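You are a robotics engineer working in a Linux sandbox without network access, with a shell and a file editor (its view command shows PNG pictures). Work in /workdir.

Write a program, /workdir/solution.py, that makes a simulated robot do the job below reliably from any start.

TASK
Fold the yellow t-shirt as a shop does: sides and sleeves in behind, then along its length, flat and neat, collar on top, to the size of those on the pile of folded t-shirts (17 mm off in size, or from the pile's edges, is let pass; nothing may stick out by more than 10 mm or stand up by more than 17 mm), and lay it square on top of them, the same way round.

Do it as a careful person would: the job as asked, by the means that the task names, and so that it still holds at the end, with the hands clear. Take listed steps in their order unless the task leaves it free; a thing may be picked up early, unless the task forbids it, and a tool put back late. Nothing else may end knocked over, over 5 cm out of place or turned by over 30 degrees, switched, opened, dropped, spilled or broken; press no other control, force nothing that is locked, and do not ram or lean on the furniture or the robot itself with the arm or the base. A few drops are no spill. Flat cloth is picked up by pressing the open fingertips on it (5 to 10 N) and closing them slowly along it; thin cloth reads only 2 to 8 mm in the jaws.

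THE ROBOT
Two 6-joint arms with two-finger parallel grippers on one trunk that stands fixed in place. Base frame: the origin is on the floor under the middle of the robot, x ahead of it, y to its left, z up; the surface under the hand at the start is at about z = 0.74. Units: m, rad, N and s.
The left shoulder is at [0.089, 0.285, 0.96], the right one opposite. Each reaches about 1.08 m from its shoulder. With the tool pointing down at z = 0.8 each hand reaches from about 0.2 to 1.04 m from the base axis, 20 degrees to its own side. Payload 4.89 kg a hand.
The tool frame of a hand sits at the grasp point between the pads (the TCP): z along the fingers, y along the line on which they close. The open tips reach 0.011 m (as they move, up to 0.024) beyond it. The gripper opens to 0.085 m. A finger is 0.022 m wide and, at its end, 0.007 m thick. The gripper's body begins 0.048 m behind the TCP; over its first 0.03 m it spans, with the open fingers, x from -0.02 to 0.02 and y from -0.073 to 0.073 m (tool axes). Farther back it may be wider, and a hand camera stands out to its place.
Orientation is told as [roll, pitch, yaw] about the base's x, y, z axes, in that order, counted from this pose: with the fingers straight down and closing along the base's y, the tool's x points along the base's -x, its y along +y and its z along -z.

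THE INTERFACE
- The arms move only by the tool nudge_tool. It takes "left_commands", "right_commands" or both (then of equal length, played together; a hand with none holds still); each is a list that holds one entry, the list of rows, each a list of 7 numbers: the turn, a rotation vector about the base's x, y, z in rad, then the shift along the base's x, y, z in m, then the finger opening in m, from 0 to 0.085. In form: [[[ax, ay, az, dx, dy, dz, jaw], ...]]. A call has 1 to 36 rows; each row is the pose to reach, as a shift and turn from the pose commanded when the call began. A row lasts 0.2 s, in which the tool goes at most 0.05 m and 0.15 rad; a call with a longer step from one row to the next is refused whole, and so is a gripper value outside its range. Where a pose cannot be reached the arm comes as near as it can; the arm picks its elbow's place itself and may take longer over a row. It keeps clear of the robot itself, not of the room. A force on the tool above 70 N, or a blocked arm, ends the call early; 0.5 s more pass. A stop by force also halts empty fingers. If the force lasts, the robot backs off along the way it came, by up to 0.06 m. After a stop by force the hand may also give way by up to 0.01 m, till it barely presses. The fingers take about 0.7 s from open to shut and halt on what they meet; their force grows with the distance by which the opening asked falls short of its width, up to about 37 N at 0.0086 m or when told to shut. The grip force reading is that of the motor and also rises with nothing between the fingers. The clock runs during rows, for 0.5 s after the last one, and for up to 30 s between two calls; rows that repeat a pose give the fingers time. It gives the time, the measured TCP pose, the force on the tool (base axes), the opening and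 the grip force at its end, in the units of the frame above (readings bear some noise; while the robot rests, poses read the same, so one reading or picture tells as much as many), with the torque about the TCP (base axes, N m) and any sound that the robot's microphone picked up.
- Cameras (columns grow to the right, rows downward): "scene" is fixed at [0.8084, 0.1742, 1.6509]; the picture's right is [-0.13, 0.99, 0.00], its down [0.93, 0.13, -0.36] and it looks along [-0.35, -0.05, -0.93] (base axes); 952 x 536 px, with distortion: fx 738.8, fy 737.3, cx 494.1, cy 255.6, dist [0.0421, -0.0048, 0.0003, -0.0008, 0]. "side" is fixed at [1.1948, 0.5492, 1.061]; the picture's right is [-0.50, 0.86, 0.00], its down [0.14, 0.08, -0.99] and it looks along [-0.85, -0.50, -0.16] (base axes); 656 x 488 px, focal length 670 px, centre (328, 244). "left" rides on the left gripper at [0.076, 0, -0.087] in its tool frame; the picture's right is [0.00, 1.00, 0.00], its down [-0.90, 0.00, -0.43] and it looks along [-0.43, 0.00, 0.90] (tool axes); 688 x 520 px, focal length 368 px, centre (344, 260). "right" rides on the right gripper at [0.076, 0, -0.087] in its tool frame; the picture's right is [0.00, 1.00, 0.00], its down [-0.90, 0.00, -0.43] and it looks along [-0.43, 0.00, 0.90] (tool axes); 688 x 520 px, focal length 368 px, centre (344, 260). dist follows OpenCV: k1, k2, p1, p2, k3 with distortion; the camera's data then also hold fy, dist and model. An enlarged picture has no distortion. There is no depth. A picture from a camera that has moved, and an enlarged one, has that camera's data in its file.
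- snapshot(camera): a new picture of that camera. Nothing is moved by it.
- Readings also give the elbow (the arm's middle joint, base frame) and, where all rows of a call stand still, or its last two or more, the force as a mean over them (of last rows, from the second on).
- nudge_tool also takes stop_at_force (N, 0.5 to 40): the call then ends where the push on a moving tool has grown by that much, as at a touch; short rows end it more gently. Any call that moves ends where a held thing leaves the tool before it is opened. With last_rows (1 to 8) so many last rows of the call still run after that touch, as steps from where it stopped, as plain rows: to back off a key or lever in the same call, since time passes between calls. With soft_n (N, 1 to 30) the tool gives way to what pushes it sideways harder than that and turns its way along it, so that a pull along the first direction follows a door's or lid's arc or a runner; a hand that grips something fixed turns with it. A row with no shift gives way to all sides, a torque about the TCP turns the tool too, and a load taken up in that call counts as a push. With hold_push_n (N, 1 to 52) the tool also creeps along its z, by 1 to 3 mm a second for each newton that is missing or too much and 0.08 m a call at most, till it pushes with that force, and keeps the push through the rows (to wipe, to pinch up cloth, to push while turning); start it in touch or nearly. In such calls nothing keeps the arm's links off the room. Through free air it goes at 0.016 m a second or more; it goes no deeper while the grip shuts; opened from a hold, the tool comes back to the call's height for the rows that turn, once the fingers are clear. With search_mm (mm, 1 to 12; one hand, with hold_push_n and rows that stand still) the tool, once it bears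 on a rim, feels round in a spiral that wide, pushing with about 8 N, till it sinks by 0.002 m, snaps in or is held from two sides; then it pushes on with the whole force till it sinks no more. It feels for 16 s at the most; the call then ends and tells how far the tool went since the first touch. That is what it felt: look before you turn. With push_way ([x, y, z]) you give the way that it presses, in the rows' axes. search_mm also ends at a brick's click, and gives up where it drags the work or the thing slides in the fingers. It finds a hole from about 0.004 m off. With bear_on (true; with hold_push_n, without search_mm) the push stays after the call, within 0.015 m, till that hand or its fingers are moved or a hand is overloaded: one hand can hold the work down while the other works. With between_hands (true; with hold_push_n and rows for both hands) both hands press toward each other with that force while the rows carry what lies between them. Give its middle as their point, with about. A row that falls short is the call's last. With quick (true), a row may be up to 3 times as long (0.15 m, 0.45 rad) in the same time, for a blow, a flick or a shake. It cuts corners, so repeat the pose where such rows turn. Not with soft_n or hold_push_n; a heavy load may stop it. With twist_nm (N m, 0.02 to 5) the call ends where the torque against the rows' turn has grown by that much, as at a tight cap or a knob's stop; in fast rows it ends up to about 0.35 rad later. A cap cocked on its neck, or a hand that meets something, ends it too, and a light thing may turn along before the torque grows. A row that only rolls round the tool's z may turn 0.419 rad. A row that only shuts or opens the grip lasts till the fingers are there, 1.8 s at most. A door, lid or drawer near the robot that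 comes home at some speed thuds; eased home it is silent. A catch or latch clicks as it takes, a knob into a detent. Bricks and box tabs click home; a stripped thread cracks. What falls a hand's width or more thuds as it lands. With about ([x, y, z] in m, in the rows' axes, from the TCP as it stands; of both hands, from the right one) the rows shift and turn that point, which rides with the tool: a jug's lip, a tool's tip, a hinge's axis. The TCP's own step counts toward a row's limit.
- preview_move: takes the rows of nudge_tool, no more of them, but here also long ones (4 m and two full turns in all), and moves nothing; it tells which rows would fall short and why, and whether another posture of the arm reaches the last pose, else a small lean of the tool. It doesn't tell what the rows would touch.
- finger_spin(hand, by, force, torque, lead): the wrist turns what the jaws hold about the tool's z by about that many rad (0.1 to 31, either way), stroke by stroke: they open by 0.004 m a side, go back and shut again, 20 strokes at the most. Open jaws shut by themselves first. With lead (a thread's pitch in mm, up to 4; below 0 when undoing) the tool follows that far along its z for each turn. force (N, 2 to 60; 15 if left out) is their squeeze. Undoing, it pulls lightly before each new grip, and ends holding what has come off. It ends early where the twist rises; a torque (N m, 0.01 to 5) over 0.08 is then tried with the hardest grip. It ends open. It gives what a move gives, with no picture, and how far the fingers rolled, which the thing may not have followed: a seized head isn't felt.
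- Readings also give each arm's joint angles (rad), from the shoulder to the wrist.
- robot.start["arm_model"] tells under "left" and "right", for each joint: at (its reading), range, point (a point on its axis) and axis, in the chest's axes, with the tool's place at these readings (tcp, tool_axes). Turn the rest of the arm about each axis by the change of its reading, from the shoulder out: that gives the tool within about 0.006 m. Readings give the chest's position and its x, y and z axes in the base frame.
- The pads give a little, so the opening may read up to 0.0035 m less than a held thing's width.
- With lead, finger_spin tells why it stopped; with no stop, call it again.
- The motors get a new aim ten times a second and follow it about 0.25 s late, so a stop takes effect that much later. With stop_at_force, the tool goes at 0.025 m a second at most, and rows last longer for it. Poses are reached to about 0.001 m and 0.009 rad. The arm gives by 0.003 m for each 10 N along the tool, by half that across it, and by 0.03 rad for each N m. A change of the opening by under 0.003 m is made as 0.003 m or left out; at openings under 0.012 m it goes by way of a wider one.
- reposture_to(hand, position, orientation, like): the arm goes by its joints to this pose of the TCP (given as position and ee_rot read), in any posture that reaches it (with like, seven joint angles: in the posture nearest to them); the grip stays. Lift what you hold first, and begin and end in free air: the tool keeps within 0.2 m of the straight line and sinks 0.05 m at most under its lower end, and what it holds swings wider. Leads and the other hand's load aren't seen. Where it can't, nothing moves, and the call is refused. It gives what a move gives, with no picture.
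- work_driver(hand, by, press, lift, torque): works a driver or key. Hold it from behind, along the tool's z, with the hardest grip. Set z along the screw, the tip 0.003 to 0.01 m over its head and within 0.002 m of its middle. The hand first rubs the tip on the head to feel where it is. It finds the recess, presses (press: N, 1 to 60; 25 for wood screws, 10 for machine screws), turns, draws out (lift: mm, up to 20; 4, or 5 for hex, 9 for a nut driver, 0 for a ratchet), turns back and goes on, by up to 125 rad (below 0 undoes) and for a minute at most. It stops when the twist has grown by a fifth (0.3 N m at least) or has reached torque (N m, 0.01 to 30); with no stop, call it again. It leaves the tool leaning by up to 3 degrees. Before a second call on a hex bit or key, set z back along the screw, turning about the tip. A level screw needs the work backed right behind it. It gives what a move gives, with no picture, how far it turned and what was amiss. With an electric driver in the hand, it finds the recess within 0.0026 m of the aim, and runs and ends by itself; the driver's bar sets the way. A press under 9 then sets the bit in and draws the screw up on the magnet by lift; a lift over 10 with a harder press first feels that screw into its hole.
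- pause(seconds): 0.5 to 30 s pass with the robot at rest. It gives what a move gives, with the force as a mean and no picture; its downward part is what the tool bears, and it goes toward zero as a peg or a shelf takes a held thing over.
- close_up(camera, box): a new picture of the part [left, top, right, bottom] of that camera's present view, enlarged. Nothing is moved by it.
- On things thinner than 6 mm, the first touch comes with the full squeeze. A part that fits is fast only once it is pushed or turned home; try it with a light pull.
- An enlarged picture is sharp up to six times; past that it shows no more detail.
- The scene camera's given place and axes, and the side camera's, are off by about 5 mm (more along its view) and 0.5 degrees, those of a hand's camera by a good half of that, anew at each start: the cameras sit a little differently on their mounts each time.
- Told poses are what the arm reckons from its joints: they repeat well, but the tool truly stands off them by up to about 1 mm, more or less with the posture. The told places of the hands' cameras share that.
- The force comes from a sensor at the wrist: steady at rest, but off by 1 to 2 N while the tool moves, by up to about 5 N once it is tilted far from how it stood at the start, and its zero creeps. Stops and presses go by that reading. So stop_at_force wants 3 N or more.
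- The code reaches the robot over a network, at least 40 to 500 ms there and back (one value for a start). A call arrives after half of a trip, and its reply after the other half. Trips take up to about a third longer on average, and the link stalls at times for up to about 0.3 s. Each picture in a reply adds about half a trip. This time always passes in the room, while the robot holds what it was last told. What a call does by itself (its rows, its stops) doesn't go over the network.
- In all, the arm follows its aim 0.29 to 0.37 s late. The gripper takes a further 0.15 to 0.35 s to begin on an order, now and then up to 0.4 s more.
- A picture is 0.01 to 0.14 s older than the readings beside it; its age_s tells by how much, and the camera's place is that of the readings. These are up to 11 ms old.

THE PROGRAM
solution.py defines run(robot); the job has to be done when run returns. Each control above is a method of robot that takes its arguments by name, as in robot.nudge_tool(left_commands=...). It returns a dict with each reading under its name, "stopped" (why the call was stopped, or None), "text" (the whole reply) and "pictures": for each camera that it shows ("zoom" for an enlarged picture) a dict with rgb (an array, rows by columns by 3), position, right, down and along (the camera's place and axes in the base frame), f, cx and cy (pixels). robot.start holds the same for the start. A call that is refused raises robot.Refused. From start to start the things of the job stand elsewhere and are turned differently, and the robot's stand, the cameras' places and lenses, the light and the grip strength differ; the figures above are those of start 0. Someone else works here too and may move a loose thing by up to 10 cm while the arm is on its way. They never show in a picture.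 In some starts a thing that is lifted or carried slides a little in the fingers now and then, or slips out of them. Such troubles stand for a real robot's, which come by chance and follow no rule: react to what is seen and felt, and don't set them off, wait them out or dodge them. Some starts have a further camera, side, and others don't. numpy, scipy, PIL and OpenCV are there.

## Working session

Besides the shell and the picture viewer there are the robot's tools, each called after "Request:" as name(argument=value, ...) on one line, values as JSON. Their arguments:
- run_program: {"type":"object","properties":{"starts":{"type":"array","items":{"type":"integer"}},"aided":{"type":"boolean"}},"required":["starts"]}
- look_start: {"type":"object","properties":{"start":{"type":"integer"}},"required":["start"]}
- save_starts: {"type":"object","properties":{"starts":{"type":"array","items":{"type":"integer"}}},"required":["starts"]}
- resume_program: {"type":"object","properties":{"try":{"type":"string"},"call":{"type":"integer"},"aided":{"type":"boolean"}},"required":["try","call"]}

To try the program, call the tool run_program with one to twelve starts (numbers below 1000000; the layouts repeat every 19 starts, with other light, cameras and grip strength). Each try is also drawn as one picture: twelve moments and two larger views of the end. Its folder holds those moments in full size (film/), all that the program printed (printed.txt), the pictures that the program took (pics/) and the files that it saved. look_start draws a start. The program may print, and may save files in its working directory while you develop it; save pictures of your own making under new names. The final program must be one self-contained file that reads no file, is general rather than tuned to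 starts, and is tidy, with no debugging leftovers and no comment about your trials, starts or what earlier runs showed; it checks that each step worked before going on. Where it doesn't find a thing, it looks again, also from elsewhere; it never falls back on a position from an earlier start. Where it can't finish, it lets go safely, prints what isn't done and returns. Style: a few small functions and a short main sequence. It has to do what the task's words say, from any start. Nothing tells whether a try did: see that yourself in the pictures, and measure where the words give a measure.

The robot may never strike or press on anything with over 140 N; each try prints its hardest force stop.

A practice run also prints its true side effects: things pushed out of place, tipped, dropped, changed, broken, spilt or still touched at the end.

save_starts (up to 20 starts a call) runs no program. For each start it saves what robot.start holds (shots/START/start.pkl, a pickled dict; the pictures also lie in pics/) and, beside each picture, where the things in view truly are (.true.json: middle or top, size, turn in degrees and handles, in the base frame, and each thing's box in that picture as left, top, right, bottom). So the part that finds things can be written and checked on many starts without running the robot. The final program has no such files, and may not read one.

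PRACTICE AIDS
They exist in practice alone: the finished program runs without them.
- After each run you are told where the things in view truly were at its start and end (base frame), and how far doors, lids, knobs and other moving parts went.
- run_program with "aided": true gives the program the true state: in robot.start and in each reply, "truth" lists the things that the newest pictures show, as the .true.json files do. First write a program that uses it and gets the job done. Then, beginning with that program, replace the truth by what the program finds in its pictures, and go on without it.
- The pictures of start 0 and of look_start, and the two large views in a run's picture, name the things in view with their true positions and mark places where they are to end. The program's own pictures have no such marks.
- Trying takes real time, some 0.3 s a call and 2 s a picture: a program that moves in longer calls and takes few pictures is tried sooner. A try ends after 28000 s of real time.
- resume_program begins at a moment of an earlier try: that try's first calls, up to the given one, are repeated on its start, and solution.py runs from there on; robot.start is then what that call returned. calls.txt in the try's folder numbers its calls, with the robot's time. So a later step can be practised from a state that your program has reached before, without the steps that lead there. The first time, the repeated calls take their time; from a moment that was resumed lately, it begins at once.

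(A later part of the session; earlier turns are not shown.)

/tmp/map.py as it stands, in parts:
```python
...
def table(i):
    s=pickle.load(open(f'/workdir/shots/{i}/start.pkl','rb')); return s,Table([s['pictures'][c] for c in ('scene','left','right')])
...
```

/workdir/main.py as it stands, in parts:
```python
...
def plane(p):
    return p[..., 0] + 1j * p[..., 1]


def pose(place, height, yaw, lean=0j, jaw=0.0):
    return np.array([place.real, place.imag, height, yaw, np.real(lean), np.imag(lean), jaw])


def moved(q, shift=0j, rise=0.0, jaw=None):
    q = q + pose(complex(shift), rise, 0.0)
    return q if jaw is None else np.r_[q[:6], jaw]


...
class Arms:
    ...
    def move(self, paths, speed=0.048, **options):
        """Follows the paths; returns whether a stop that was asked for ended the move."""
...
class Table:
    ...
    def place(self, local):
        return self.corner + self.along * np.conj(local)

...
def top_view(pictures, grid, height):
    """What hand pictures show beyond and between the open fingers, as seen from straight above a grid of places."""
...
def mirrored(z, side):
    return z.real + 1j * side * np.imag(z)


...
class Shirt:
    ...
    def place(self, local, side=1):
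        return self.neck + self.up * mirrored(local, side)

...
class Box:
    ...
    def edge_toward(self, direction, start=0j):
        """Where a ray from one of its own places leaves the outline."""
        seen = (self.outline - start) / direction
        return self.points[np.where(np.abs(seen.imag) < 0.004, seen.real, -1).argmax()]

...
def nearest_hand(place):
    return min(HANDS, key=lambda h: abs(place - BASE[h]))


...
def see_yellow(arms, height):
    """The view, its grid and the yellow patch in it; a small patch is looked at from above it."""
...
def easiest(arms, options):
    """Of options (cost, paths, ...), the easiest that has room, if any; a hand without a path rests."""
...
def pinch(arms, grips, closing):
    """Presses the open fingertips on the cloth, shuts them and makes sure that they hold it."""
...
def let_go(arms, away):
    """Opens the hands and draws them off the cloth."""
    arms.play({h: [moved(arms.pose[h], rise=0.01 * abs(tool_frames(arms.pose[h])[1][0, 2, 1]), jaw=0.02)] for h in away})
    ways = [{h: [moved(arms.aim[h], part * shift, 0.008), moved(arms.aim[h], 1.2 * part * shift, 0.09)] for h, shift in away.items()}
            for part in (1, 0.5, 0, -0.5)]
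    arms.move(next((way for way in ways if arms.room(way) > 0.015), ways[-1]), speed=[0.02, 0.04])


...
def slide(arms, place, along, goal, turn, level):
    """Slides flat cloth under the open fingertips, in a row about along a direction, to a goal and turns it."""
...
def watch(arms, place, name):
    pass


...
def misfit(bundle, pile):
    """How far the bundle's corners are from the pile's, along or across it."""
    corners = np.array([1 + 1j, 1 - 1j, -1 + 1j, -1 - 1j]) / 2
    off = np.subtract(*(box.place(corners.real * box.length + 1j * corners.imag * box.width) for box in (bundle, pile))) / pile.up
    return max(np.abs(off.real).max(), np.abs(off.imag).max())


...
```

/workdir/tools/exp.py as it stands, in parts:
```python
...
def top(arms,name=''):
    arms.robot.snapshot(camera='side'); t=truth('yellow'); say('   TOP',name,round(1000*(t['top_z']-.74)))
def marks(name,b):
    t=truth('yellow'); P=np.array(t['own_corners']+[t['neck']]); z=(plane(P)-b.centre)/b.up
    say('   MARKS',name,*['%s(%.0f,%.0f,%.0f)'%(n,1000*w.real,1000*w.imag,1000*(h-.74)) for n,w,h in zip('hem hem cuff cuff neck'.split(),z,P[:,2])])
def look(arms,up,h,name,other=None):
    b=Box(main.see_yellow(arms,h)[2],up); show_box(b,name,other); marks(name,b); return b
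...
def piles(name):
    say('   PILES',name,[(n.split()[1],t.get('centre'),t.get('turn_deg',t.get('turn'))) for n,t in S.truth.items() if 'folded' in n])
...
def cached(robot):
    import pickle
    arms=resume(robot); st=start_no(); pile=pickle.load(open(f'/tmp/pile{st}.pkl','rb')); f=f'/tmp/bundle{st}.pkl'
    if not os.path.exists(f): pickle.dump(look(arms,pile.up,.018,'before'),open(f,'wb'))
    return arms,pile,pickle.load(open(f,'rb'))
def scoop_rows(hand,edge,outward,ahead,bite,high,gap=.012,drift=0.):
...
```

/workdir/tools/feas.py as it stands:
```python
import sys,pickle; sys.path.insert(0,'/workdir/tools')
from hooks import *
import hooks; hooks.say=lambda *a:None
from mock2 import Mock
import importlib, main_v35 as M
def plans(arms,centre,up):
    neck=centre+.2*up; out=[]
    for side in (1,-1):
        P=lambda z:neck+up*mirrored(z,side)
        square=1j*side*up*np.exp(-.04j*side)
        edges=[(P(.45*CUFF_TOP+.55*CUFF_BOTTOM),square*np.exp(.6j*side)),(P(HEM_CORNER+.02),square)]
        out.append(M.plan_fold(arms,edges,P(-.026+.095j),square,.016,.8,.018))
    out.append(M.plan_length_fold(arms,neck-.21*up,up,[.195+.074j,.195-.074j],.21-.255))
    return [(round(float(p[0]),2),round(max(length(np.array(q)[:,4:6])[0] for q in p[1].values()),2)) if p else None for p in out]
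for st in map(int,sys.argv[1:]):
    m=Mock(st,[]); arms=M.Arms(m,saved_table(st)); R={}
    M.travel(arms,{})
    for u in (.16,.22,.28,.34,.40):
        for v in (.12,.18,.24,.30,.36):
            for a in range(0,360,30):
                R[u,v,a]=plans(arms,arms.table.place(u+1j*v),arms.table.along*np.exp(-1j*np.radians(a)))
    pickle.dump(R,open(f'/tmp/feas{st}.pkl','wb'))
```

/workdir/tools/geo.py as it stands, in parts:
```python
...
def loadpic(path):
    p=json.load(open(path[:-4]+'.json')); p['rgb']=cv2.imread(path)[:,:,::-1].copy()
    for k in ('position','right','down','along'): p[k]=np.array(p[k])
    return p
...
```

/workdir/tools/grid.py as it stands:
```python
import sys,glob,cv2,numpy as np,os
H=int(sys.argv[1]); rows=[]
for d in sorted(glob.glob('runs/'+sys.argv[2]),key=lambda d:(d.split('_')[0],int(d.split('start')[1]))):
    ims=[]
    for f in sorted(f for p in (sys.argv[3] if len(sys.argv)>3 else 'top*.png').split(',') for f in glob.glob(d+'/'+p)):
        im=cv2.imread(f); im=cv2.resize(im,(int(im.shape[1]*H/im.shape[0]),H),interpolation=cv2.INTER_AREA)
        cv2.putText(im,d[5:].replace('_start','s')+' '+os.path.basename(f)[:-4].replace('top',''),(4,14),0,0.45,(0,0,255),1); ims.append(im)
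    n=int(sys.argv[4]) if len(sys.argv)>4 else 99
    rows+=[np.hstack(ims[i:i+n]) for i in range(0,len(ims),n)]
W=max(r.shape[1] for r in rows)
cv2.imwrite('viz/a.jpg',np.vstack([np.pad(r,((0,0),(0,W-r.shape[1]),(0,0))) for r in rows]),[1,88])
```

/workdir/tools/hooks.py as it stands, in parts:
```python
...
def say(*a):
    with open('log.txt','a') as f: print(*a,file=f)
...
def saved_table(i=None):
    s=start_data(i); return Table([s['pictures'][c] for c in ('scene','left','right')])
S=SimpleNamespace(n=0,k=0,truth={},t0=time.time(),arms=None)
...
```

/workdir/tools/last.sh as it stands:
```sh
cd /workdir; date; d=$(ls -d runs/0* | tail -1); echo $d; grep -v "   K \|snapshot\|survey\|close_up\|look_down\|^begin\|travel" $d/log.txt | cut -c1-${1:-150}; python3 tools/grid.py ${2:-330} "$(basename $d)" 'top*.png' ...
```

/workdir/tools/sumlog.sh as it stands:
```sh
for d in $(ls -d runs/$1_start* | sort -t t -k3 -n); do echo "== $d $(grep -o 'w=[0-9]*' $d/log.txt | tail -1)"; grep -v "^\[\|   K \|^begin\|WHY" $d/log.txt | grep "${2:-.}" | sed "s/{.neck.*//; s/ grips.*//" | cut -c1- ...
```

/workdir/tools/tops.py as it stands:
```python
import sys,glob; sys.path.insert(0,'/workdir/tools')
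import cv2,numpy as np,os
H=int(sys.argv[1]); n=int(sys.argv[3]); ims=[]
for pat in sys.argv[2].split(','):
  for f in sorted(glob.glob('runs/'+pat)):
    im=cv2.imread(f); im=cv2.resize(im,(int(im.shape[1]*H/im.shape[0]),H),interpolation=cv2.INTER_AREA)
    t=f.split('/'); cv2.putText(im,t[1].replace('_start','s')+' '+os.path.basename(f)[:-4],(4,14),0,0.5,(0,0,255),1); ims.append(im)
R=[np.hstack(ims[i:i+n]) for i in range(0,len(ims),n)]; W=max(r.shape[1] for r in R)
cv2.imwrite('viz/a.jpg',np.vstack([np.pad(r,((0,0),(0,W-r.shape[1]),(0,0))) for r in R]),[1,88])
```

```bash
cd /workdir && cat /tmp/feas.log; python3 - <<'EOF'
import pickle,glob,numpy as np
for st in (5,8,7,6,13):
    try: R=pickle.load(open(f'/tmp/feas{st}.pkl','rb'))
    except: continue
    print('stand',st,' (rows v, blocks = neck direction; chars: u=.16...40; digit = feasible mask 1:sideA 2:sideB 4:length)')
    print('      '+' '.join('%-5d'%a for a in range(0,360,30)))
    for v in (.36,.30,.24,.18,.12):
        print(v,' ',*[''.join(str(sum(b for b,p in zip((1,2,4),R[u,v,a]) if p)).replace('0','.') for u in (.16,.22,.28,.34,.40)) for a in range(0,360,30)])
EOF
bash tools/sumlog.sh 036 'SHIRT\|PLAN\|SLIDE' | awk '/==/{p=($2~/start14|start16/)} p' | cut -c1-70
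```

```text
stand 5  (rows v, blocks = neck direction; chars: u=.16...40; digit = feasible mask 1:sideA 2:sideB 4:length)
      0     30    60    90    120   150   180   210   240   270   300   330  
0.36   ..... ....1 ...11 11332 ...22 ..22. ..... ..2.. ..... ..... ..... .....
0.3   ..... ....1 ..113 11333 ...22 ..222 2.222 ..222 ..22. ....1 ..111 .....
0.24   ...11 ...11 ..113 11133 .1.22 ..226 22222 ..222 .2222 ....1 ..111 ....1
0.18   ...11 ...11 .1133 .1113 .1126 .2266 22622 .2222 .2222 22.11 ....1 ....1
0.12   ...11 ..113 11333 .1113 11326 32266 22662 .2223 22233 22211 ....1 ....1
stand 8  (rows v, blocks = neck direction; chars: u=.16...40; digit = feasible mask 1:sideA 2:sideB 4:length)
      0     30    60    90    120   150   180   210   240   270   300   330  
0.36   ..... ....1 ..113 13222 ..222 .2... ..... ..... ..... ..... ..... .....
0.3   ..... ...11 ..113 13322 ..222 .22.. .2... .22.. .2... ..... .11.. .....
0.24   ..1.. ...11 .1133 13332 ..222 .222. .222. .2222 .22.. ...11 .111. ...1.
0.18   ..111 ..111 11333 11133 1.222 22662 2.222 .2222 22221 2..11 ..111 ...11
0.12   ..111 .1133 11333 11133 11266 22666 66622 22222 22233 22111 ...11 ...11
stand 7  (rows v, blocks = neck direction; chars: u=.16...40; digit = feasible mask 1:sideA 2:sideB 4:length)
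      0     30    60    90    120   150   180   210   240   270   300   330  
0.36   ...11 ...11 11133 11133 .1.22 .2226 22222 .2222 .2... 22... ..... ....1
0.3   ..111 ..111 11333 11133 11326 22266 22662 .2222 22233 22211 ....1 ...11
0.24   ..111 .1133 11333 11573 11376 23666 32666 22223 22233 22331 ....1 .2.11
0.18   .1113 .1133 11333 15577 13776 33766 33766 26733 22233 66731 ...11 .2131
0.12   .1333 11377 11333 55777 17777 37776 33777 27773 66733 66777 ..211 ..111
stand 6  (rows v, blocks = neck direction; chars: u=.16...40; digit = feasible mask 1:sideA 2:sideB 4:length)
      0     30    60    90    120   150   180   210   240   270   300   330  
0.36   ..111 ..111 11333 .1133 11332 22666 32262 .222. ..... ..... ..... ...11
0.3   ..111 .1113 11333 15577 13376 22666 33266 22222 22222 .2331 ....1 ..211
0.24   .1113 .1373 11333 15777 17777 37676 33776 26733 22333 .2333 ..211 ..111
0.18   .1333 .1377 11337 15777 17777 37776 37767 27777 23333 .6773 ..331 ..311
0.12   .3377 .1337 11377 15777 57777 37777 37776 27777 67773 26777 .2333 .2335
stand 13  (rows v, blocks = neck direction; chars: u=.16...40; digit = feasible mask 1:sideA 2:sideB 4:length)
      0     30    60    90    120   150   180   210   240   270   300   330  
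0.36   15511 15511 33322 33222 33222 76222 66222 64... 2.... 33311 11111 11111
0.3   15511 57731 77332 33222 37222 77722 66622 666.. 33... 33311 33311 15511
0.24   11511 33773 77773 33322 77726 77732 77622 7666. 3751. 33311 33331 15511
0.18   37551 33773 77777 33766 77762 77773 77733 66662 77555 77775 77775 33771
0.12   33333 33777 37777 33766 77776 77773 77733 77772 77755 77775 77777 37777
== runs/036_start14 w=1870
   SHIRT area 0.035 up False score 97 
   PLAN cost 0.33 end (0.465+0.275j) forward 9
   SHIRT area 0.110 up True score 273 
   PLAN cost 0.40 end (0.39+0.29j) forward 4
   SHIRT area 0.135 up False score 226 
   PLAN cost 3.61 end (0.12+0.29j) forward 180
   SHIRT area 0.141 up True score 306 
   PLAN cost 0.19 end (0.405+0.29j) forward 9
   SHIRT area 0.137 up False score 204 
   PLAN cost 3.61 end (0.12+0.29j) forward 180
   SHIRT area 0.140 up True score 276 
   PLAN cost 0.19 end (0.405+0.29j) forward 9
   SHIRT area 0.136 up False score 229 
   PLAN cost 3.65 end (0.12+0.29j) forward 180
   SHIRT area 0.143 up True score 311 
   PLAN cost 0.19 end (0.405+0.29j) forward 9
   SHIRT area 0.137 up False score 223 
   PLAN cost 3.63 end (0.12+0.29j) forward 180
   SHIRT area 0.144 up True score 284 
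   PLAN cost 0.20 end (0.405+0.29j) forward 9
   SHIRT area 0.138 up False score 262 
   PLAN cost 3.62 end (0.12+0.29j) forward 180
   SHIRT area 0.142 up True score 313 
   PLAN cost 0.19 end (0.405+0.29j) forward 9
   SHIRT area 0.135 up False score 228 
   PLAN cost 3.64 end (0.12+0.29j) forward 180
   SHIRT area 0.145 up True score 284 
   PLAN cost 0.19 end (0.405+0.29j) forward 9
== runs/036_start16 w=2150
   SHIRT area 0.035 up False score 101 
   PLAN cost 0.12 end (0.39+0.29j) forward 25
   SHIRT area 0.106 up True score 234 
   PLAN cost 0.75 end (0.39+0.29j) forward 10
   SHIRT area 0.138 up False score 220 
   SLIDE (0.26+0.28j) (0.22+0.22j) 1.05
   SHIRT area 0.106 up False score 154 
   SLIDE (0.22+0.23j) (0.22+0.22j) 0.52
   SHIRT area 0.099 up False score 128 
   PLAN cost 0.13 end (0.39+0.29j) forward 25
   SHIRT area 0.089 up False score 106 
   PLAN cost 0.03 end (0.39+0.29j) forward 25
   SHIRT area 0.089 up False score 113 
   PLAN cost 0.01 end (0.39+0.29j) forward 25
   SHIRT area 0.091 up False score 107 
   PLAN cost 0.07 end (0.39+0.275j) forward 20
   SHIRT area 0.095 up False score 253 
   PLAN cost 0.35 end (0.405+0.29j) forward 20
   SHIRT area 0.139 up False score 276 
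   SLIDE (0.28+0.27j) (0.22+0.22j) -2.09
   SHIRT area 0.091 up False score 128 
   PLAN cost 0.27 end (0.285+0.38j) forward 65
   SHIRT area 0.123 up False score 131 
   PLAN cost 0.52 end (0.27+0.395j) forward 70
   SHIRT area 0.092 up False score 238 
   PLAN cost 1.14 end (0.285+0.395j) forward 70
   SHIRT area 0.134 up False score 268 
   SHIRT area 0.112 up False score 215 
   SHIRT area 0.071 up False score 105 
   SLIDE (0.26+0.25j) (0.23+0.24j) 1.04
   SLIDE (0.1+0.17j) (0.36+0.23j) 2.2
```

```bash
cd /workdir
cat >> tools/exp.py <<'EOF'
def tow3(arms,bundle,centre,up,climb,ahead_=.008,speed=.045,lean=lambda s:.1+s,peek=None,bite=.022):
    """fold-edge tow; ends with bundle at centre, collar toward up"""
    hand = nearest_hand(centre); heading, way = -bundle.up, -up
    end, options = centre+way*(bundle.length/2-ahead_), []
    for ahead in (1j * heading, -1j * heading):
        closing = scoop_rows(hand, bundle.edge_toward(-1), heading, ahead, bite,.008)
        c = [pose(end - short * way, height, closing[0][3] + np.angle(way / heading), -lean(short) * way) for short, height in climb]
        options.append((0, {hand: closing + [moved(closing[-1], 0.02 * heading, 0.015)] + c}))
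    path = main.easiest(arms, options)[1][hand]
    main.pinch(arms, {hand: path[0]}, {hand: path[1:len(closing)]})
    if peek:
        arms.move({hand: path[len(closing):-peek]}, speed); main.watch(arms,plane(arms.aim[hand])-.05*way,'mid'); arms.move({hand: path[-peek:]}, speed)
    else: arms.move({hand: path[len(closing):]}, speed)
    let_go(arms, {hand: 0.02 * way}); top(arms,'landed')
def onpile(arms,pile,up,name='onpile'):
    b=Box(main.see_yellow(arms,pile.height+.022)[2],up); main.misfit(b,pile); marks(name,b); main.watch(arms,pile.centre,name); piles(name); return b
EOF
cat > solution.py <<'EOF'
import sys; sys.path.insert(0,'/workdir/tools')
from exp import *
import pickle
def run(robot):
    arms,pile,b=cached(robot)
    up=1j*pile.up*-np.sign(dot(1j*pile.up,arms.table.along))
    main.slide(arms,b.place(-.015),b.up,pile.centre+(.31-.015)*up,np.angle(up/b.up),.01)
    b=look(arms,up,.018,'lined'); pickle.dump(b,open('/tmp/bundle2b.pkl','wb')); say('RESUME AT',S.n)
    tow3(arms,b,pile.centre,up,[(.24,.08),(.2,.11),(.14,.128),(.06,.128),(.026,.105),(.008,.08),(0,.058)],peek=4)
    b=onpile(arms,pile,up)
    main.slide(arms,b.place(-.015),b.up,pile.place(-.015),np.angle(pile.up/b.up),pile.height+.012)
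    b=onpile(arms,pile,pile.up)
EOF
```

```text
(no output)
```

Request:
resume_program(try="runs/027_start2", call=128, aided=true)

```text
start 2: the program ran to its end; ended at 340 s after 37 calls; force stops 0; side effects: none; picture: runs/037_start2/film.png
truly, at the start (base frame, m): yellow t-shirt middle [0.706, 0.119, 0.766], its own corners (two of the hem, then the upper outer ends) [[0.712, 0.101, 0.741], [0.737, 0.163, 0.741], [0.753, 0.202, 0.745], [0.687, 0.022, 0.741]], the middle of its top edge [0.798, 0.189, 0.741], 24% lying open
truly, at the end (base frame, m): yellow t-shirt middle [0.829, 0.333, 0.795], its own corners (two of the hem, then the upper outer ends) [[0.907, 0.272, 0.791], [0.845, 0.26, 0.791], [0.865, 0.328, 0.797], [0.828, 0.373, 0.798]], the middle of its top edge [0.878, 0.246, 0.786], 26% lying open; folded blue t-shirt middle [0.839, 0.323, 0.771], turned -120.0 degrees; folded green t-shirt middle [0.855, 0.324, 0.75], turned -123.0 degrees; cotton reel middle [1.025, 0.522, 0.758], turned 45.0 degrees
```

```bash
cd /workdir && bash tools/last.sh 150 330
```

```text
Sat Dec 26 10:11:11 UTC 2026
runs/037_start2
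   SLIDE (0.34+0.22j) (0.35+0.24j) -1.54
[2 t=274.2 w=34] press<slide | l [0.675, 0.0655, 0.7603] F[-0.3, 0.2, 0.9] j0.0852 stopped in row 7 (left hand): the force on the tool changed by as m
[3 t=277.2 w=105] slide | l [0.6905, 0.0656, 0.7603] F[-0.7, -0.2, 4.0] j0.0796 
[4 t=278.9 w=127] slide | l [0.6899, 0.0662, 0.8383] F[-0.3, 0.3, -0.8] j0.0792 
   BOX lined 0.215 x 0.184 extent [-0.109 -0.093  0.1  ] top 0.785 local (0.335+0.241j)
   MARKS lined hem(68,44,11) hem(58,-10,13) cuff(11,32,17) cuff(-52,20,13) neck(96,6,2)
RESUME AT 10
   PINCH {'left': ((0.433+0.21j), 'lean 0.20')}
[12 t=295.4 w=157] pinch<tow3 | l [0.7316, 0.1451, 0.7668] F[-1.8, -0.4, 2.5] j0.0335 
[13 t=298.2 w=207] pinch<tow3 | l [0.7297, 0.1398, 0.767] F[-2.7, -2.3, 5.6] j0.0036 
[14 t=300.9 w=255] tow3 | l [0.8186, 0.2926, 0.8915] F[-1.6, -1.0, -1.2] j0.0036 
[16 t=302.6 w=290] tow3 | l [0.8853, 0.4113, 0.8231] F[-0.8, -0.7, -0.1] j0.0036 
[17 t=305.1 w=326] let_go<tow3 | l [0.8852, 0.4112, 0.8236] F[-0.7, 0.0, -0.3] j0.0196 
[18 t=306.7 w=347] let_go<tow3 | l [0.8967, 0.4324, 0.9131] F[-0.9, 0.0, -0.9] j0.0196 
   TOP landed 86
   BOX onpile 0.214 x 0.186 extent [-0.109 -0.095  0.103] top 0.826 local (0.64+0.153j)
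   RESULT off (up,side) mm (-2.7+3.8j) turn -91.0 misfit 206
   MARKS onpile hem(80,46,51) hem(66,-13,53) cuff(17,29,58) cuff(-47,19,58) neck(97,5,44)
   PILES onpile [('blue', [0.839, 0.323, 0.771], None), ('green', [0.855, 0.324, 0.75], None)]
   SLIDE (0.65+0.15j) (0.63+0.14j) 1.59
[28 t=324.7 w=395] press<slide | l [0.8427, 0.3412, 0.8019] F[-0.7, 0.4, 2.6] j0.0796 stopped in row 7 (left hand): the force on the tool changed by a
[29 t=327.9 w=452] slide | l [0.8219, 0.3293, 0.8004] F[-0.4, 0.1, 4.1] j0.0792 
[30 t=329.6 w=476] slide | l [0.8213, 0.3303, 0.8788] F[-0.7, 0.3, -0.8] j0.0788 
   BOX onpile 0.205 x 0.185 extent [-0.11  -0.094  0.102] top 0.831 local (0.633+0.154j)
   RESULT off (up,side) mm (-2.9-3j) turn -29.2 misfit 66
   MARKS onpile hem(82,39,51) hem(60,-21,51) cuff(12,32,57) cuff(-45,24,58) neck(89,0,46)
   PILES onpile [('blue', [0.839, 0.323, 0.771], None), ('green', [0.855, 0.324, 0.75], None)]
```

View /workdir/viz/a.jpg

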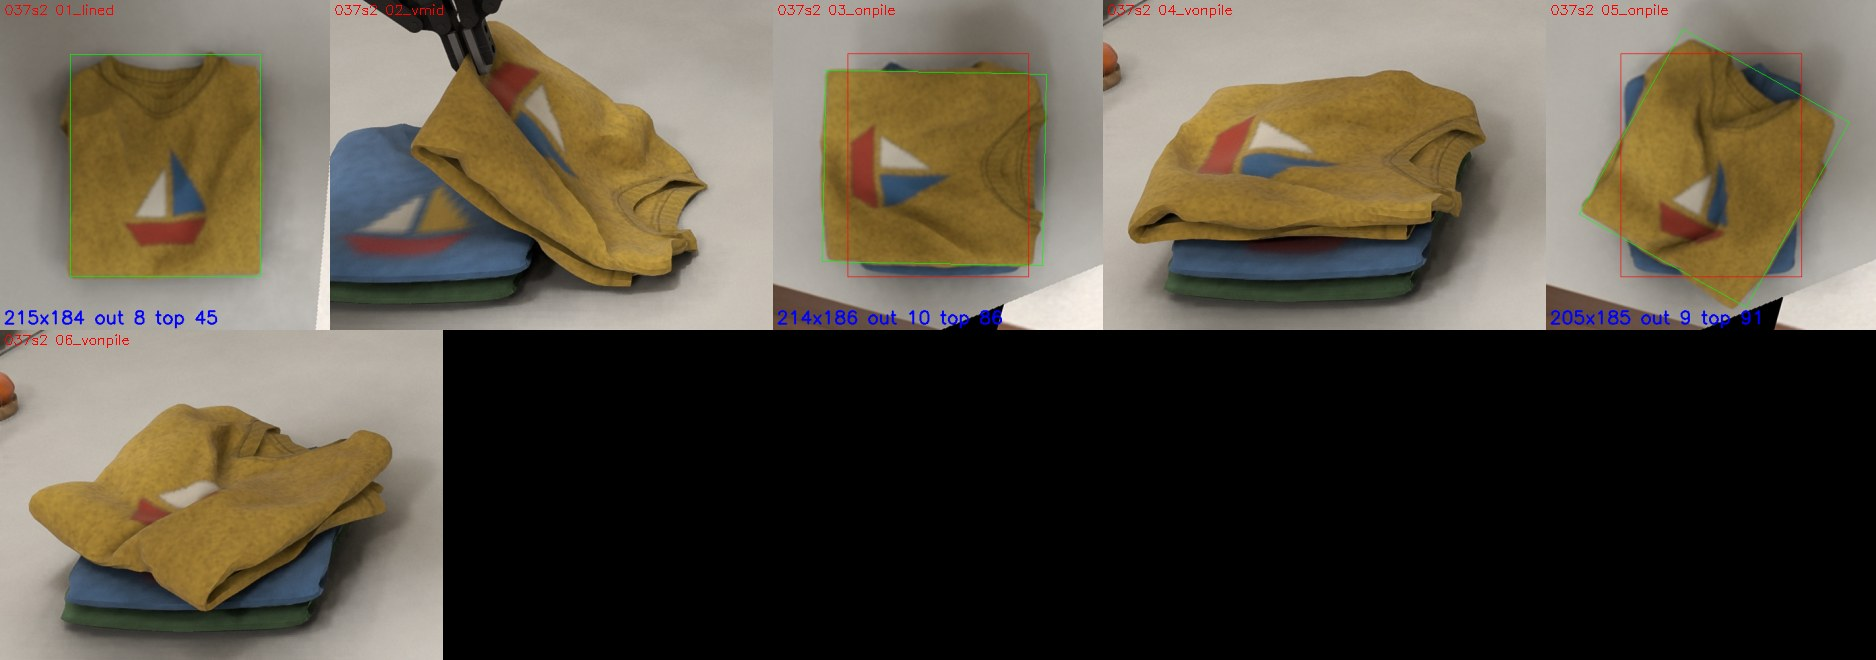

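```bash
cd /workdir
cat >> tools/exp.py <<'EOF'
def tow4(arms,bundle,pile,climb,at,out,pull,speed=.045,lean=lambda s:.1+s,peek=None,bite=.022,ahead_=.008,turn=0.):
    """general straight tow: ray from local point `at` toward local direction `out`; pull = local direction (side>0 = toward far side)"""
    hand = nearest_hand(pile.centre); sg=np.sign(dot(1j * pile.up, arms.table.along))
    at,out,pull=(mirrored(z,sg) for z in (at,out,pull))
    edge=bundle.edge_toward(out,at); heading=bundle.up*out; pull=pile.up*pull
    end, options = pile.place((edge-bundle.centre)/bundle.up-ahead_*out), []
    for ahead in (1j * heading, -1j * heading):
        closing = scoop_rows(hand, edge, heading, ahead, bite,.008)
        c = [pose(end - short * pull, height, closing[0][3] + np.angle(pile.up/bundle.up)+turn*min(1,short/.05), -lean(short) * pull) for short, height in climb]
        options.append((0, {hand: closing + [moved(closing[-1], 0.02 * pull, 0.015)] + c}))
    path = main.easiest(arms, options)[1][hand]
    main.pinch(arms, {hand: path[0]}, {hand: path[1:len(closing)]})
    if peek:
        arms.move({hand: path[len(closing):-peek]}, speed); main.watch(arms,plane(arms.aim[hand])-.07*pull,'mid'); arms.move({hand: path[-peek:]}, speed)
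    else: arms.move({hand: path[len(closing):]}, speed)
    let_go(arms, {hand: 0.02 * pull}); top(arms,'landed')
EOF
cat > solution.py <<'EOF'
import sys; sys.path.insert(0,'/workdir/tools')
from exp import *
import pickle
def run(robot):
    arms,pile,b=cached(robot)
    sg=np.sign(dot(1j*pile.up,arms.table.along)); pull=np.exp(1j*np.radians(180-54))
    main.slide(arms,b.place(-.015),b.up,pile.place(-.015-.32*mirrored(pull,sg)),np.angle(pile.up/b.up),.01)
    b=look(arms,pile.up,.018,'lined'); pickle.dump(b,open('/tmp/bundle2c.pkl','wb')); say('RESUME AT',S.n)
    tow4(arms,b,pile,[(.26,.07),(.21,.11),(.15,.128),(.06,.128),(.026,.105),(.008,.08),(0,.058)],-.072+0j,1j,pull,peek=4)
    b=onpile(arms,pile,pile.up)
EOF
```

```text
(no output)
```

Request:
resume_program(try="runs/027_start2", call=128, aided=true)

```text
start 2: the program ran to its end; ended at 316 s after 26 calls; force stops 0; side effects: none; picture: runs/038_start2/film.png
truly, at the start (base frame, m): yellow t-shirt middle [0.706, 0.119, 0.766], its own corners (two of the hem, then the upper outer ends) [[0.712, 0.101, 0.741], [0.737, 0.163, 0.741], [0.753, 0.202, 0.745], [0.687, 0.022, 0.741]], the middle of its top edge [0.798, 0.189, 0.741], 24% lying open
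truly, at the end (base frame, m): yellow t-shirt middle [0.831, 0.335, 0.795], its own corners (two of the hem, then the upper outer ends) [[0.93, 0.334, 0.791], [0.886, 0.279, 0.794], [0.868, 0.34, 0.796], [0.806, 0.366, 0.797]], the middle of its top edge [0.929, 0.284, 0.783], 28% lying open; folded blue t-shirt middle [0.839, 0.322, 0.771], turned -120.0 degrees; folded green t-shirt middle [0.855, 0.324, 0.75], turned -123.0 degrees; cotton reel middle [1.025, 0.522, 0.758], turned 45.0 degrees
```

```bash
cd /workdir && bash tools/last.sh 130 330
```

```text
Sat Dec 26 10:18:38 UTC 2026
runs/038_start2
   SLIDE (0.34+0.22j) (0.43+0.39j) 0.03
[2 t=274.7 w=23] press<slide | l [0.6752, 0.0653, 0.7619] F[-0.3, 0.1, 2.1] j0.0796 stopped in row 7 (left hand): the force on the
[3 t=277.1 w=51] slide | l [0.8579, 0.0124, 0.7607] F[-1.6, 0.8, 4.0] j0.0796 
[4 t=278.9 w=62] slide | l [0.8584, 0.0128, 0.8388] F[-0.3, 0.2, -0.7] j0.0792 
   BOX lined 0.214 x 0.184 extent [-0.111 -0.093  0.099] top 0.785 local (0.436+0.404j)
   MARKS lined hem(72,45,12) hem(63,-11,14) cuff(15,32,16) cuff(-50,18,14) neck(100,5,2)
RESUME AT 10
   PINCH {'left': ((0.5+0.308j), 'lean 0.20')}
[12 t=295.0 w=83] pinch<tow4 | l [0.849, 0.1224, 0.7679] F[-0.9, 0.0, 3.6] j0.0345 
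[13 t=297.1 w=105] pinch<tow4 | l [0.8464, 0.1182, 0.7674] F[-1.8, 0.1, 6.0] j0.0068 
[14 t=299.1 w=125] tow4 | l [0.8275, 0.2905, 0.892] F[-0.7, -1.1, -0.9] j0.006 
[16 t=301.2 w=150] tow4 | l [0.8112, 0.4358, 0.8225] F[-0.3, -0.5, 0.6] j0.006 
[17 t=302.5 w=169] let_go<tow4 | l [0.8109, 0.4356, 0.8233] F[-0.5, -0.3, -0.1] j0.02 
[18 t=304.1 w=185] let_go<tow4 | l [0.8082, 0.4597, 0.9132] F[-0.7, -0.2, -1.0] j0.02 
   TOP landed 82
   BOX onpile 0.216 x 0.192 extent [-0.109 -0.098  0.103] top 0.822 local (0.642+0.157j)
   RESULT off (up,side) mm (1.8+4.5j) turn 1.4 misfit 15
   MARKS onpile hem(77,50,51) hem(64,-20,54) cuff(19,26,56) cuff(-48,20,57) neck(99,5,43)
   PILES onpile [('blue', [0.839, 0.322, 0.771], None), ('green', [0.855, 0.324, 0.75], None)]
```

View /workdir/viz/a.jpg

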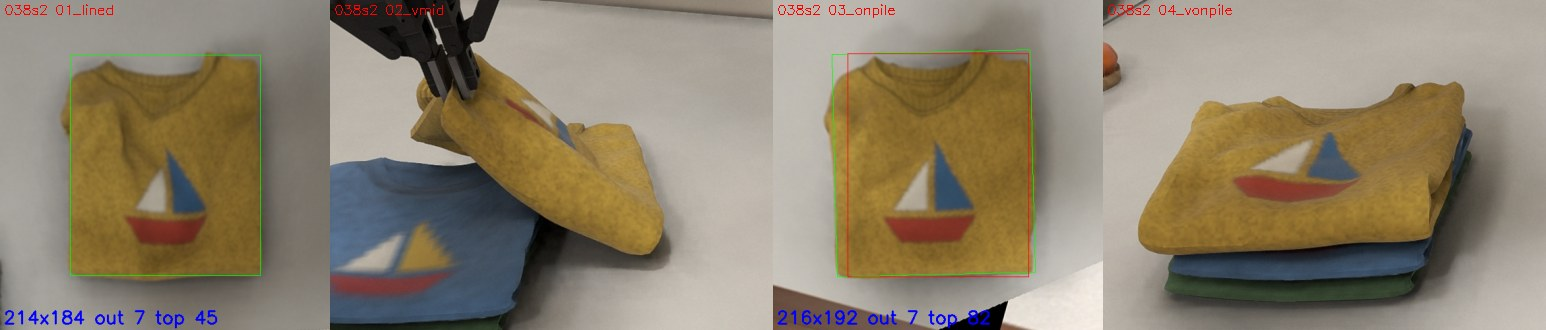

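```bash
cd /workdir
python3 tools/tops.py 300 '036_start14/top0[1-9]*,036_start16/top0[1-9]*' 6; grep SHIRT runs/036_start14/log.txt | sed -n '3p;5p;7p;11p' | cut -c1-250
```

```text
   SHIRT area 0.135 up False score 226 {'neck': (0.32, 0.24), 'shoulder': (0.85, 0.86), 'sleeve': (0.64, 0.88), 'cuff': (0.11, 0.92), 'armpit': (0.01, 0.68), 'side': (0.45, 0.4), 'hem': (0.28, 0.31)}
   SHIRT area 0.137 up False score 204 {'neck': (0.53, 0.23), 'shoulder': (0.87, 0.74), 'sleeve': (0.35, 0.53), 'cuff': (0.02, 0.74), 'armpit': (0.0, 0.75), 'side': (0.49, 0.7), 'hem': (0.21, 0.03)}
   SHIRT area 0.136 up False score 229 {'neck': (0.98, 0.6), 'shoulder': (0.89, 0.16), 'sleeve': (0.65, 0.23), 'cuff': (0.19, 0.0), 'armpit': (0.0, 0.19), 'side': (0.77, 0.68), 'hem': (0.77, 0.85)}
   SHIRT area 0.138 up False score 262 {'neck': (0.84, 0.93), 'shoulder': (0.98, 0.4), 'sleeve': (0.7, 0.58), 'cuff': (0.18, 0.17), 'armpit': (0.14, 0.28), 'side': (0.65, 0.63), 'hem': (0.72, 0.78)}
```

View /workdir/viz/a.jpg

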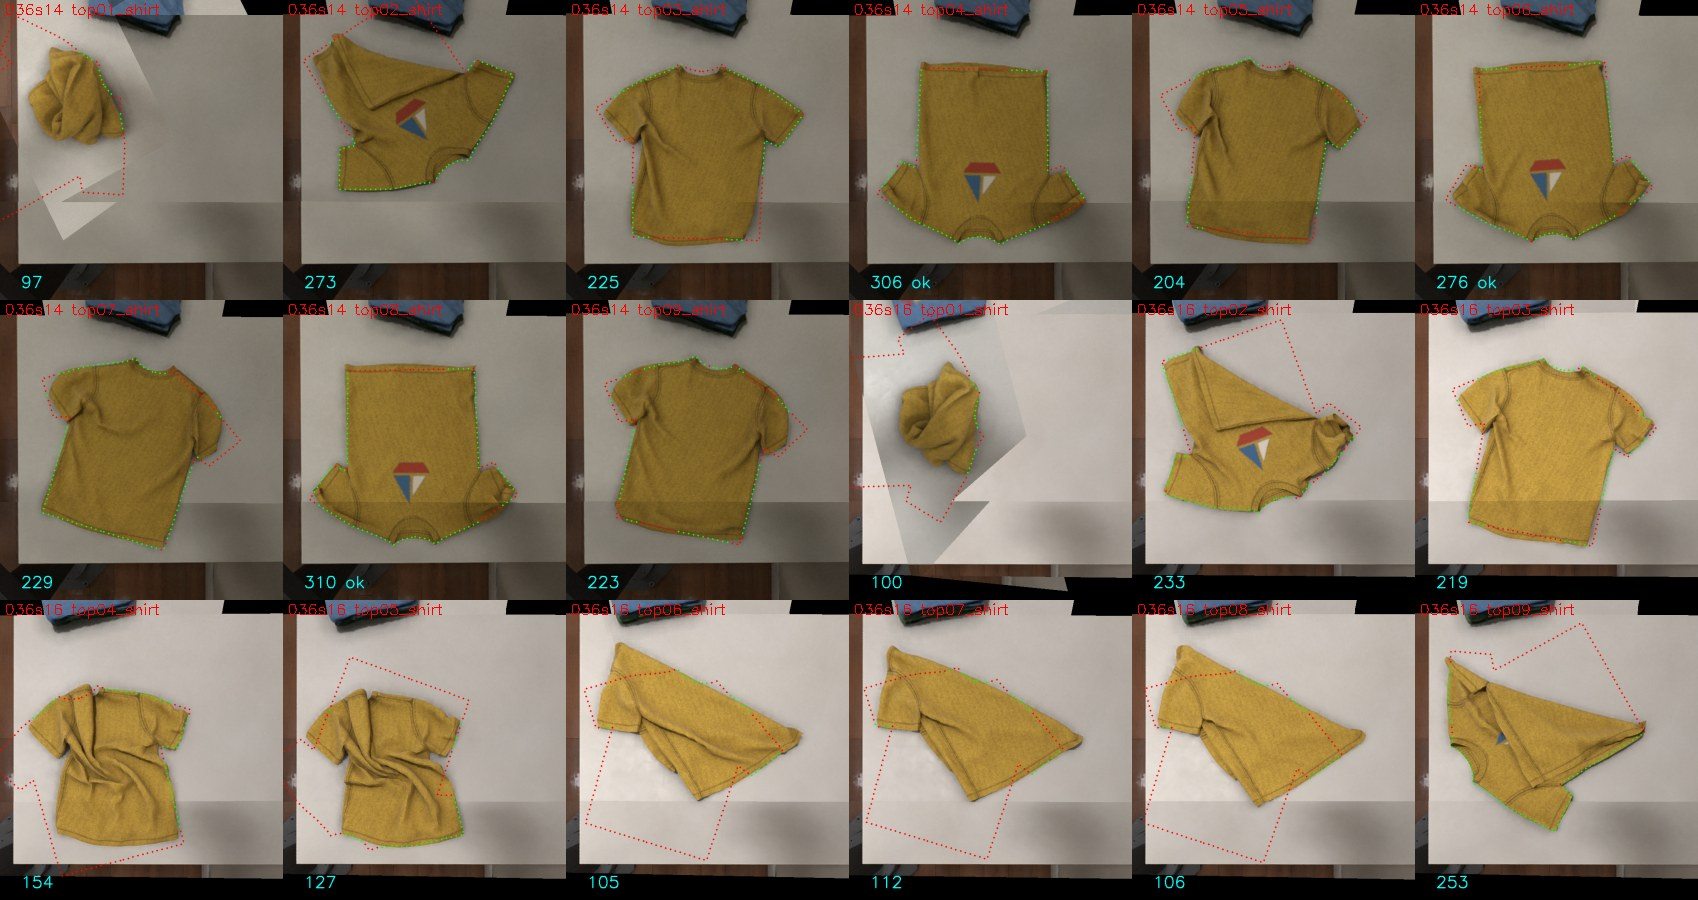

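```bash
cd /workdir && grep -v "   K \|snapshot\|travel\|SHIRT" runs/036_start14/log.txt | sed -n '/PLAN cost 3.61/,$p' | head -22 | cut -c1-210; python3 tools/tops.py 620 '036_start14/top0[678]*' 3
```

```text
   PLAN cost 3.61 end (0.12+0.29j) forward 180 grips {'left': ((0.405+0.116j), [-0.29, -0.01, -0.05]), 'right': ((0.395+0.448j), [-1.35, -0.05, -0.01])}
   PINCH {'left': ((0.405+0.116j), 'lean 0.05'), 'right': ((0.395+0.448j), 'lean 0.05')}
[38 t=91.9 w=414] pinch<lay_out<spread | l [0.5743, 0.271, 0.7643] F[-1.2, -0.2, 5.8] j0.0367 | r [0.8014, 0.0265, 0.7642] F[-0.1, -0.2, 2.7] j0.0367 
[39 t=94.0 w=427] pinch<lay_out<spread | l [0.5691, 0.2538, 0.7663] F[0.6, 1.0, 7.4] j0.0024 | r [0.7836, 0.0224, 0.7664] F[1.3, 0.2, 3.9] j0.0032 
[40 t=97.2 w=449] lay_out<spread | l [0.6583, 0.3465, 1.152] F[-0.8, -0.3, -0.2] j0.0024 | r [0.8783, 0.1029, 1.1479] F[-1.2, -0.5, -1.5] j0.0032 
[41 t=98.8 w=458] lay_out<spread | l [0.6455, 0.3584, 1.1526] F[1.6, -2.0, -0.1] j0.0024 | r [0.8907, 0.0907, 1.1475] F[-2.8, 0.9, -1.3] j0.0032 
[42 t=102.5 w=486] lay_out<spread | l [0.3565, 0.0662, 0.7729] F[1.7, -3.3, 0.5] j0.0024 | r [0.6119, -0.1898, 0.7735] F[-2.7, 2.6, -0.7] j0.0032 
[43 t=104.2 w=500] let_go<lay_out<spread | l [0.3567, 0.0663, 0.7774] F[-0.2, -1.7, 0.3] j0.0204 | r [0.6137, -0.1899, 0.7776] F[-0.9, -0.6, -0.7] j0.0204 
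[44 t=105.9 w=509] let_go<lay_out<spread | l [0.3155, 0.0563, 0.8666] F[-1.1, -1.2, -1.1] j0.0204 | r [0.6032, -0.2304, 0.8679] F[-0.5, -0.5, -0.4] j0.0204 
   PLAN cost 0.19 end (0.405+0.29j) forward 9 grips {'left': ((0.094+0.124j), [-1.35, 0.05, 0.01]), 'right': ((0.091+0.437j), [-0.29, 0.01, 0.05])}
   PINCH {'left': ((0.094+0.124j), 'lean 0.05'), 'right': ((0.091+0.437j), 'lean 0.05')}
[50 t=119.6 w=530] pinch<lay_out<spread | l [0.3567, 0.0454, 0.7641] F[-1.0, 0.1, 4.7] j0.0367 | r [0.5756, -0.1804, 0.7643] F[-0.4, -0.6, 3.6] j0.0367 
[51 t=122.3 w=549] pinch<lay_out<spread | l [0.375, 0.0493, 0.7661] F[-2.6, -1.0, 8.4] j0.0032 | r [0.581, -0.1628, 0.7663] F[-0.6, -1.3, 4.6] j0.0024 
[52 t=125.5 w=571] lay_out<spread | l [0.2787, 0.044, 1.1525] F[0.6, -0.4, 0.4] j0.0024 | r [0.4582, -0.2114, 1.1528] F[0.0, 0.3, -0.9] j0.0024 
[53 t=127.3 w=582] lay_out<spread | l [0.2711, 0.0556, 1.1521] F[0.8, -1.6, -0.3] j0.0024 | r [0.4659, -0.2227, 1.1529] F[-1.4, 2.2, -0.7] j0.0024 stopped in row 1 (left hand): the force on the tool changed by 
[54 t=130.9 w=605] lay_out<spread | l [0.6136, 0.2833, 0.7732] F[0.6, -1.2, 0.2] j0.0024 | r [0.7916, 0.0182, 0.7752] F[-0.5, 1.7, -0.1] j0.0027 
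[55 t=132.6 w=615] let_go<lay_out<spread | l [0.6134, 0.2827, 0.7785] F[0.3, 1.1, 0.5] j0.0204 | r [0.7915, 0.0182, 0.7784] F[0.5, 0.6, -0.1] j0.0196 
[56 t=134.3 w=623] let_go<lay_out<spread | l [0.6308, 0.3213, 0.8682] F[0.4, 0.4, 0.1] j0.0204 | r [0.8273, 0.0013, 0.8689] F[0.0, 0.4, 0.3] j0.0196 
   PLAN cost 3.61 end (0.12+0.29j) forward 180 grips {'left': ((0.425+0.118j), [-0.37, -0.02, -0.05]), 'right': ((0.41+0.428j), [-1.43, -0.05, -0.01])}
   PINCH {'left': ((0.425+0.118j), 'lean 0.05'), 'right': ((0.41+0.428j), 'lean 0.05')}
[62 t=149.6 w=645] pinch<lay_out<spread | l [0.5915, 0.284, 0.7644] F[-0.8, 0.3, 4.0] j0.0367 | r [0.798, 0.0517, 0.7643] F[0.0, -0.5, 2.9] j0.0367 
[63 t=151.7 w=658] pinch<lay_out<spread | l [0.5854, 0.2668, 0.7661] F[-0.6, 1.6, 5.3] j0.0044 | r [0.7795, 0.0491, 0.7666] F[1.5, -0.2, 4.1] j0.0024 
```

View /workdir/viz/a.jpg

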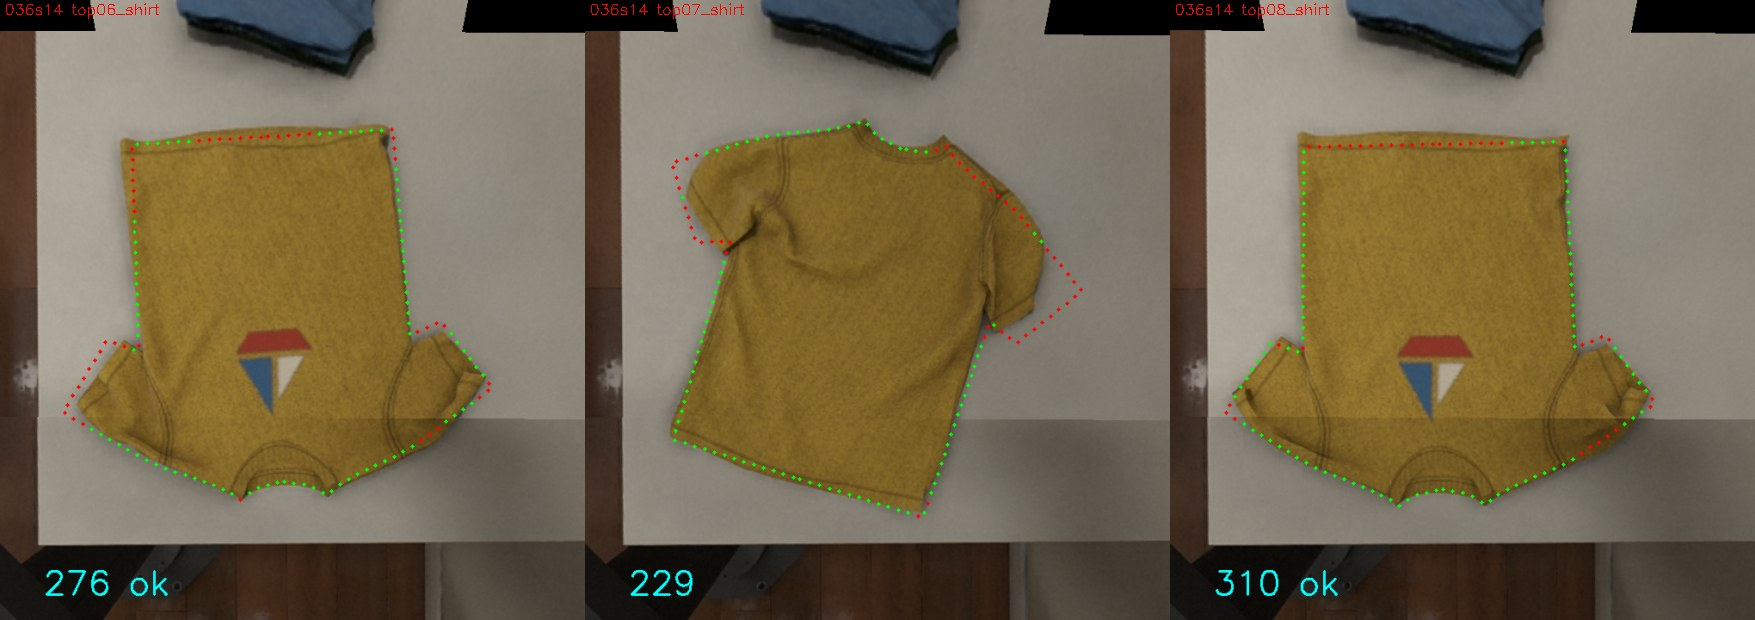

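```bash
cd /workdir && cat > tools/dataset.py <<'EOF'
"""dataset.py 'runglob,..' -> /tmp/ds/RUN_k.pkl with (view crop, patch) of each logged SHIRT with area>.06"""
import sys,glob,re,pickle; sys.path.insert(0,'/workdir/tools')
from hooks import *
from geo import loadpic
os.makedirs('/tmp/ds',exist_ok=True)
for d in sorted(x for g in sys.argv[1].split(',') for x in glob.glob('runs/'+g)):
    t=saved_table(int(d.split('start')[1]))
    files=[f for f in sorted(glob.glob(d+'/pics/*.png')) if re.search('(left|right).png',f) and '/000_' not in f]
    k=n=0
    grid = t.place(np.add.outer(np.arange(1.0, -0.1, -0.001), 1j * np.arange(-0.08, 0.72, 0.001)))[350:,:760]
    for l in open(d+'/log.txt'):
        if re.search(r"snapshot \{'camera': '(left|right)",l): k+=1
        if l.startswith('      K'): K=l
        m=re.match(r'   SHIRT area (\S+) up (\S+)',l)
        if m:
            n+=1
            if float(m[1])>.06:
                view=top_view([loadpic(f) for f in files[k-2:k]],grid,.003)
                pickle.dump((cv2.imencode('.png',view)[1],grid[0,0],grid[1,0]-grid[0,0],grid[0,1]-grid[0,0],float(m[1]),m[2]=='True',K),open(f'/tmp/ds/{d[5:]}_{n:02d}.pkl','wb'))
EOF
python3 tools/dataset.py '026*,027*,036*'; ls /tmp/ds | wc -l; python3 tools/relief.py '03[68]*' bundle,lined
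```

```text
136
```

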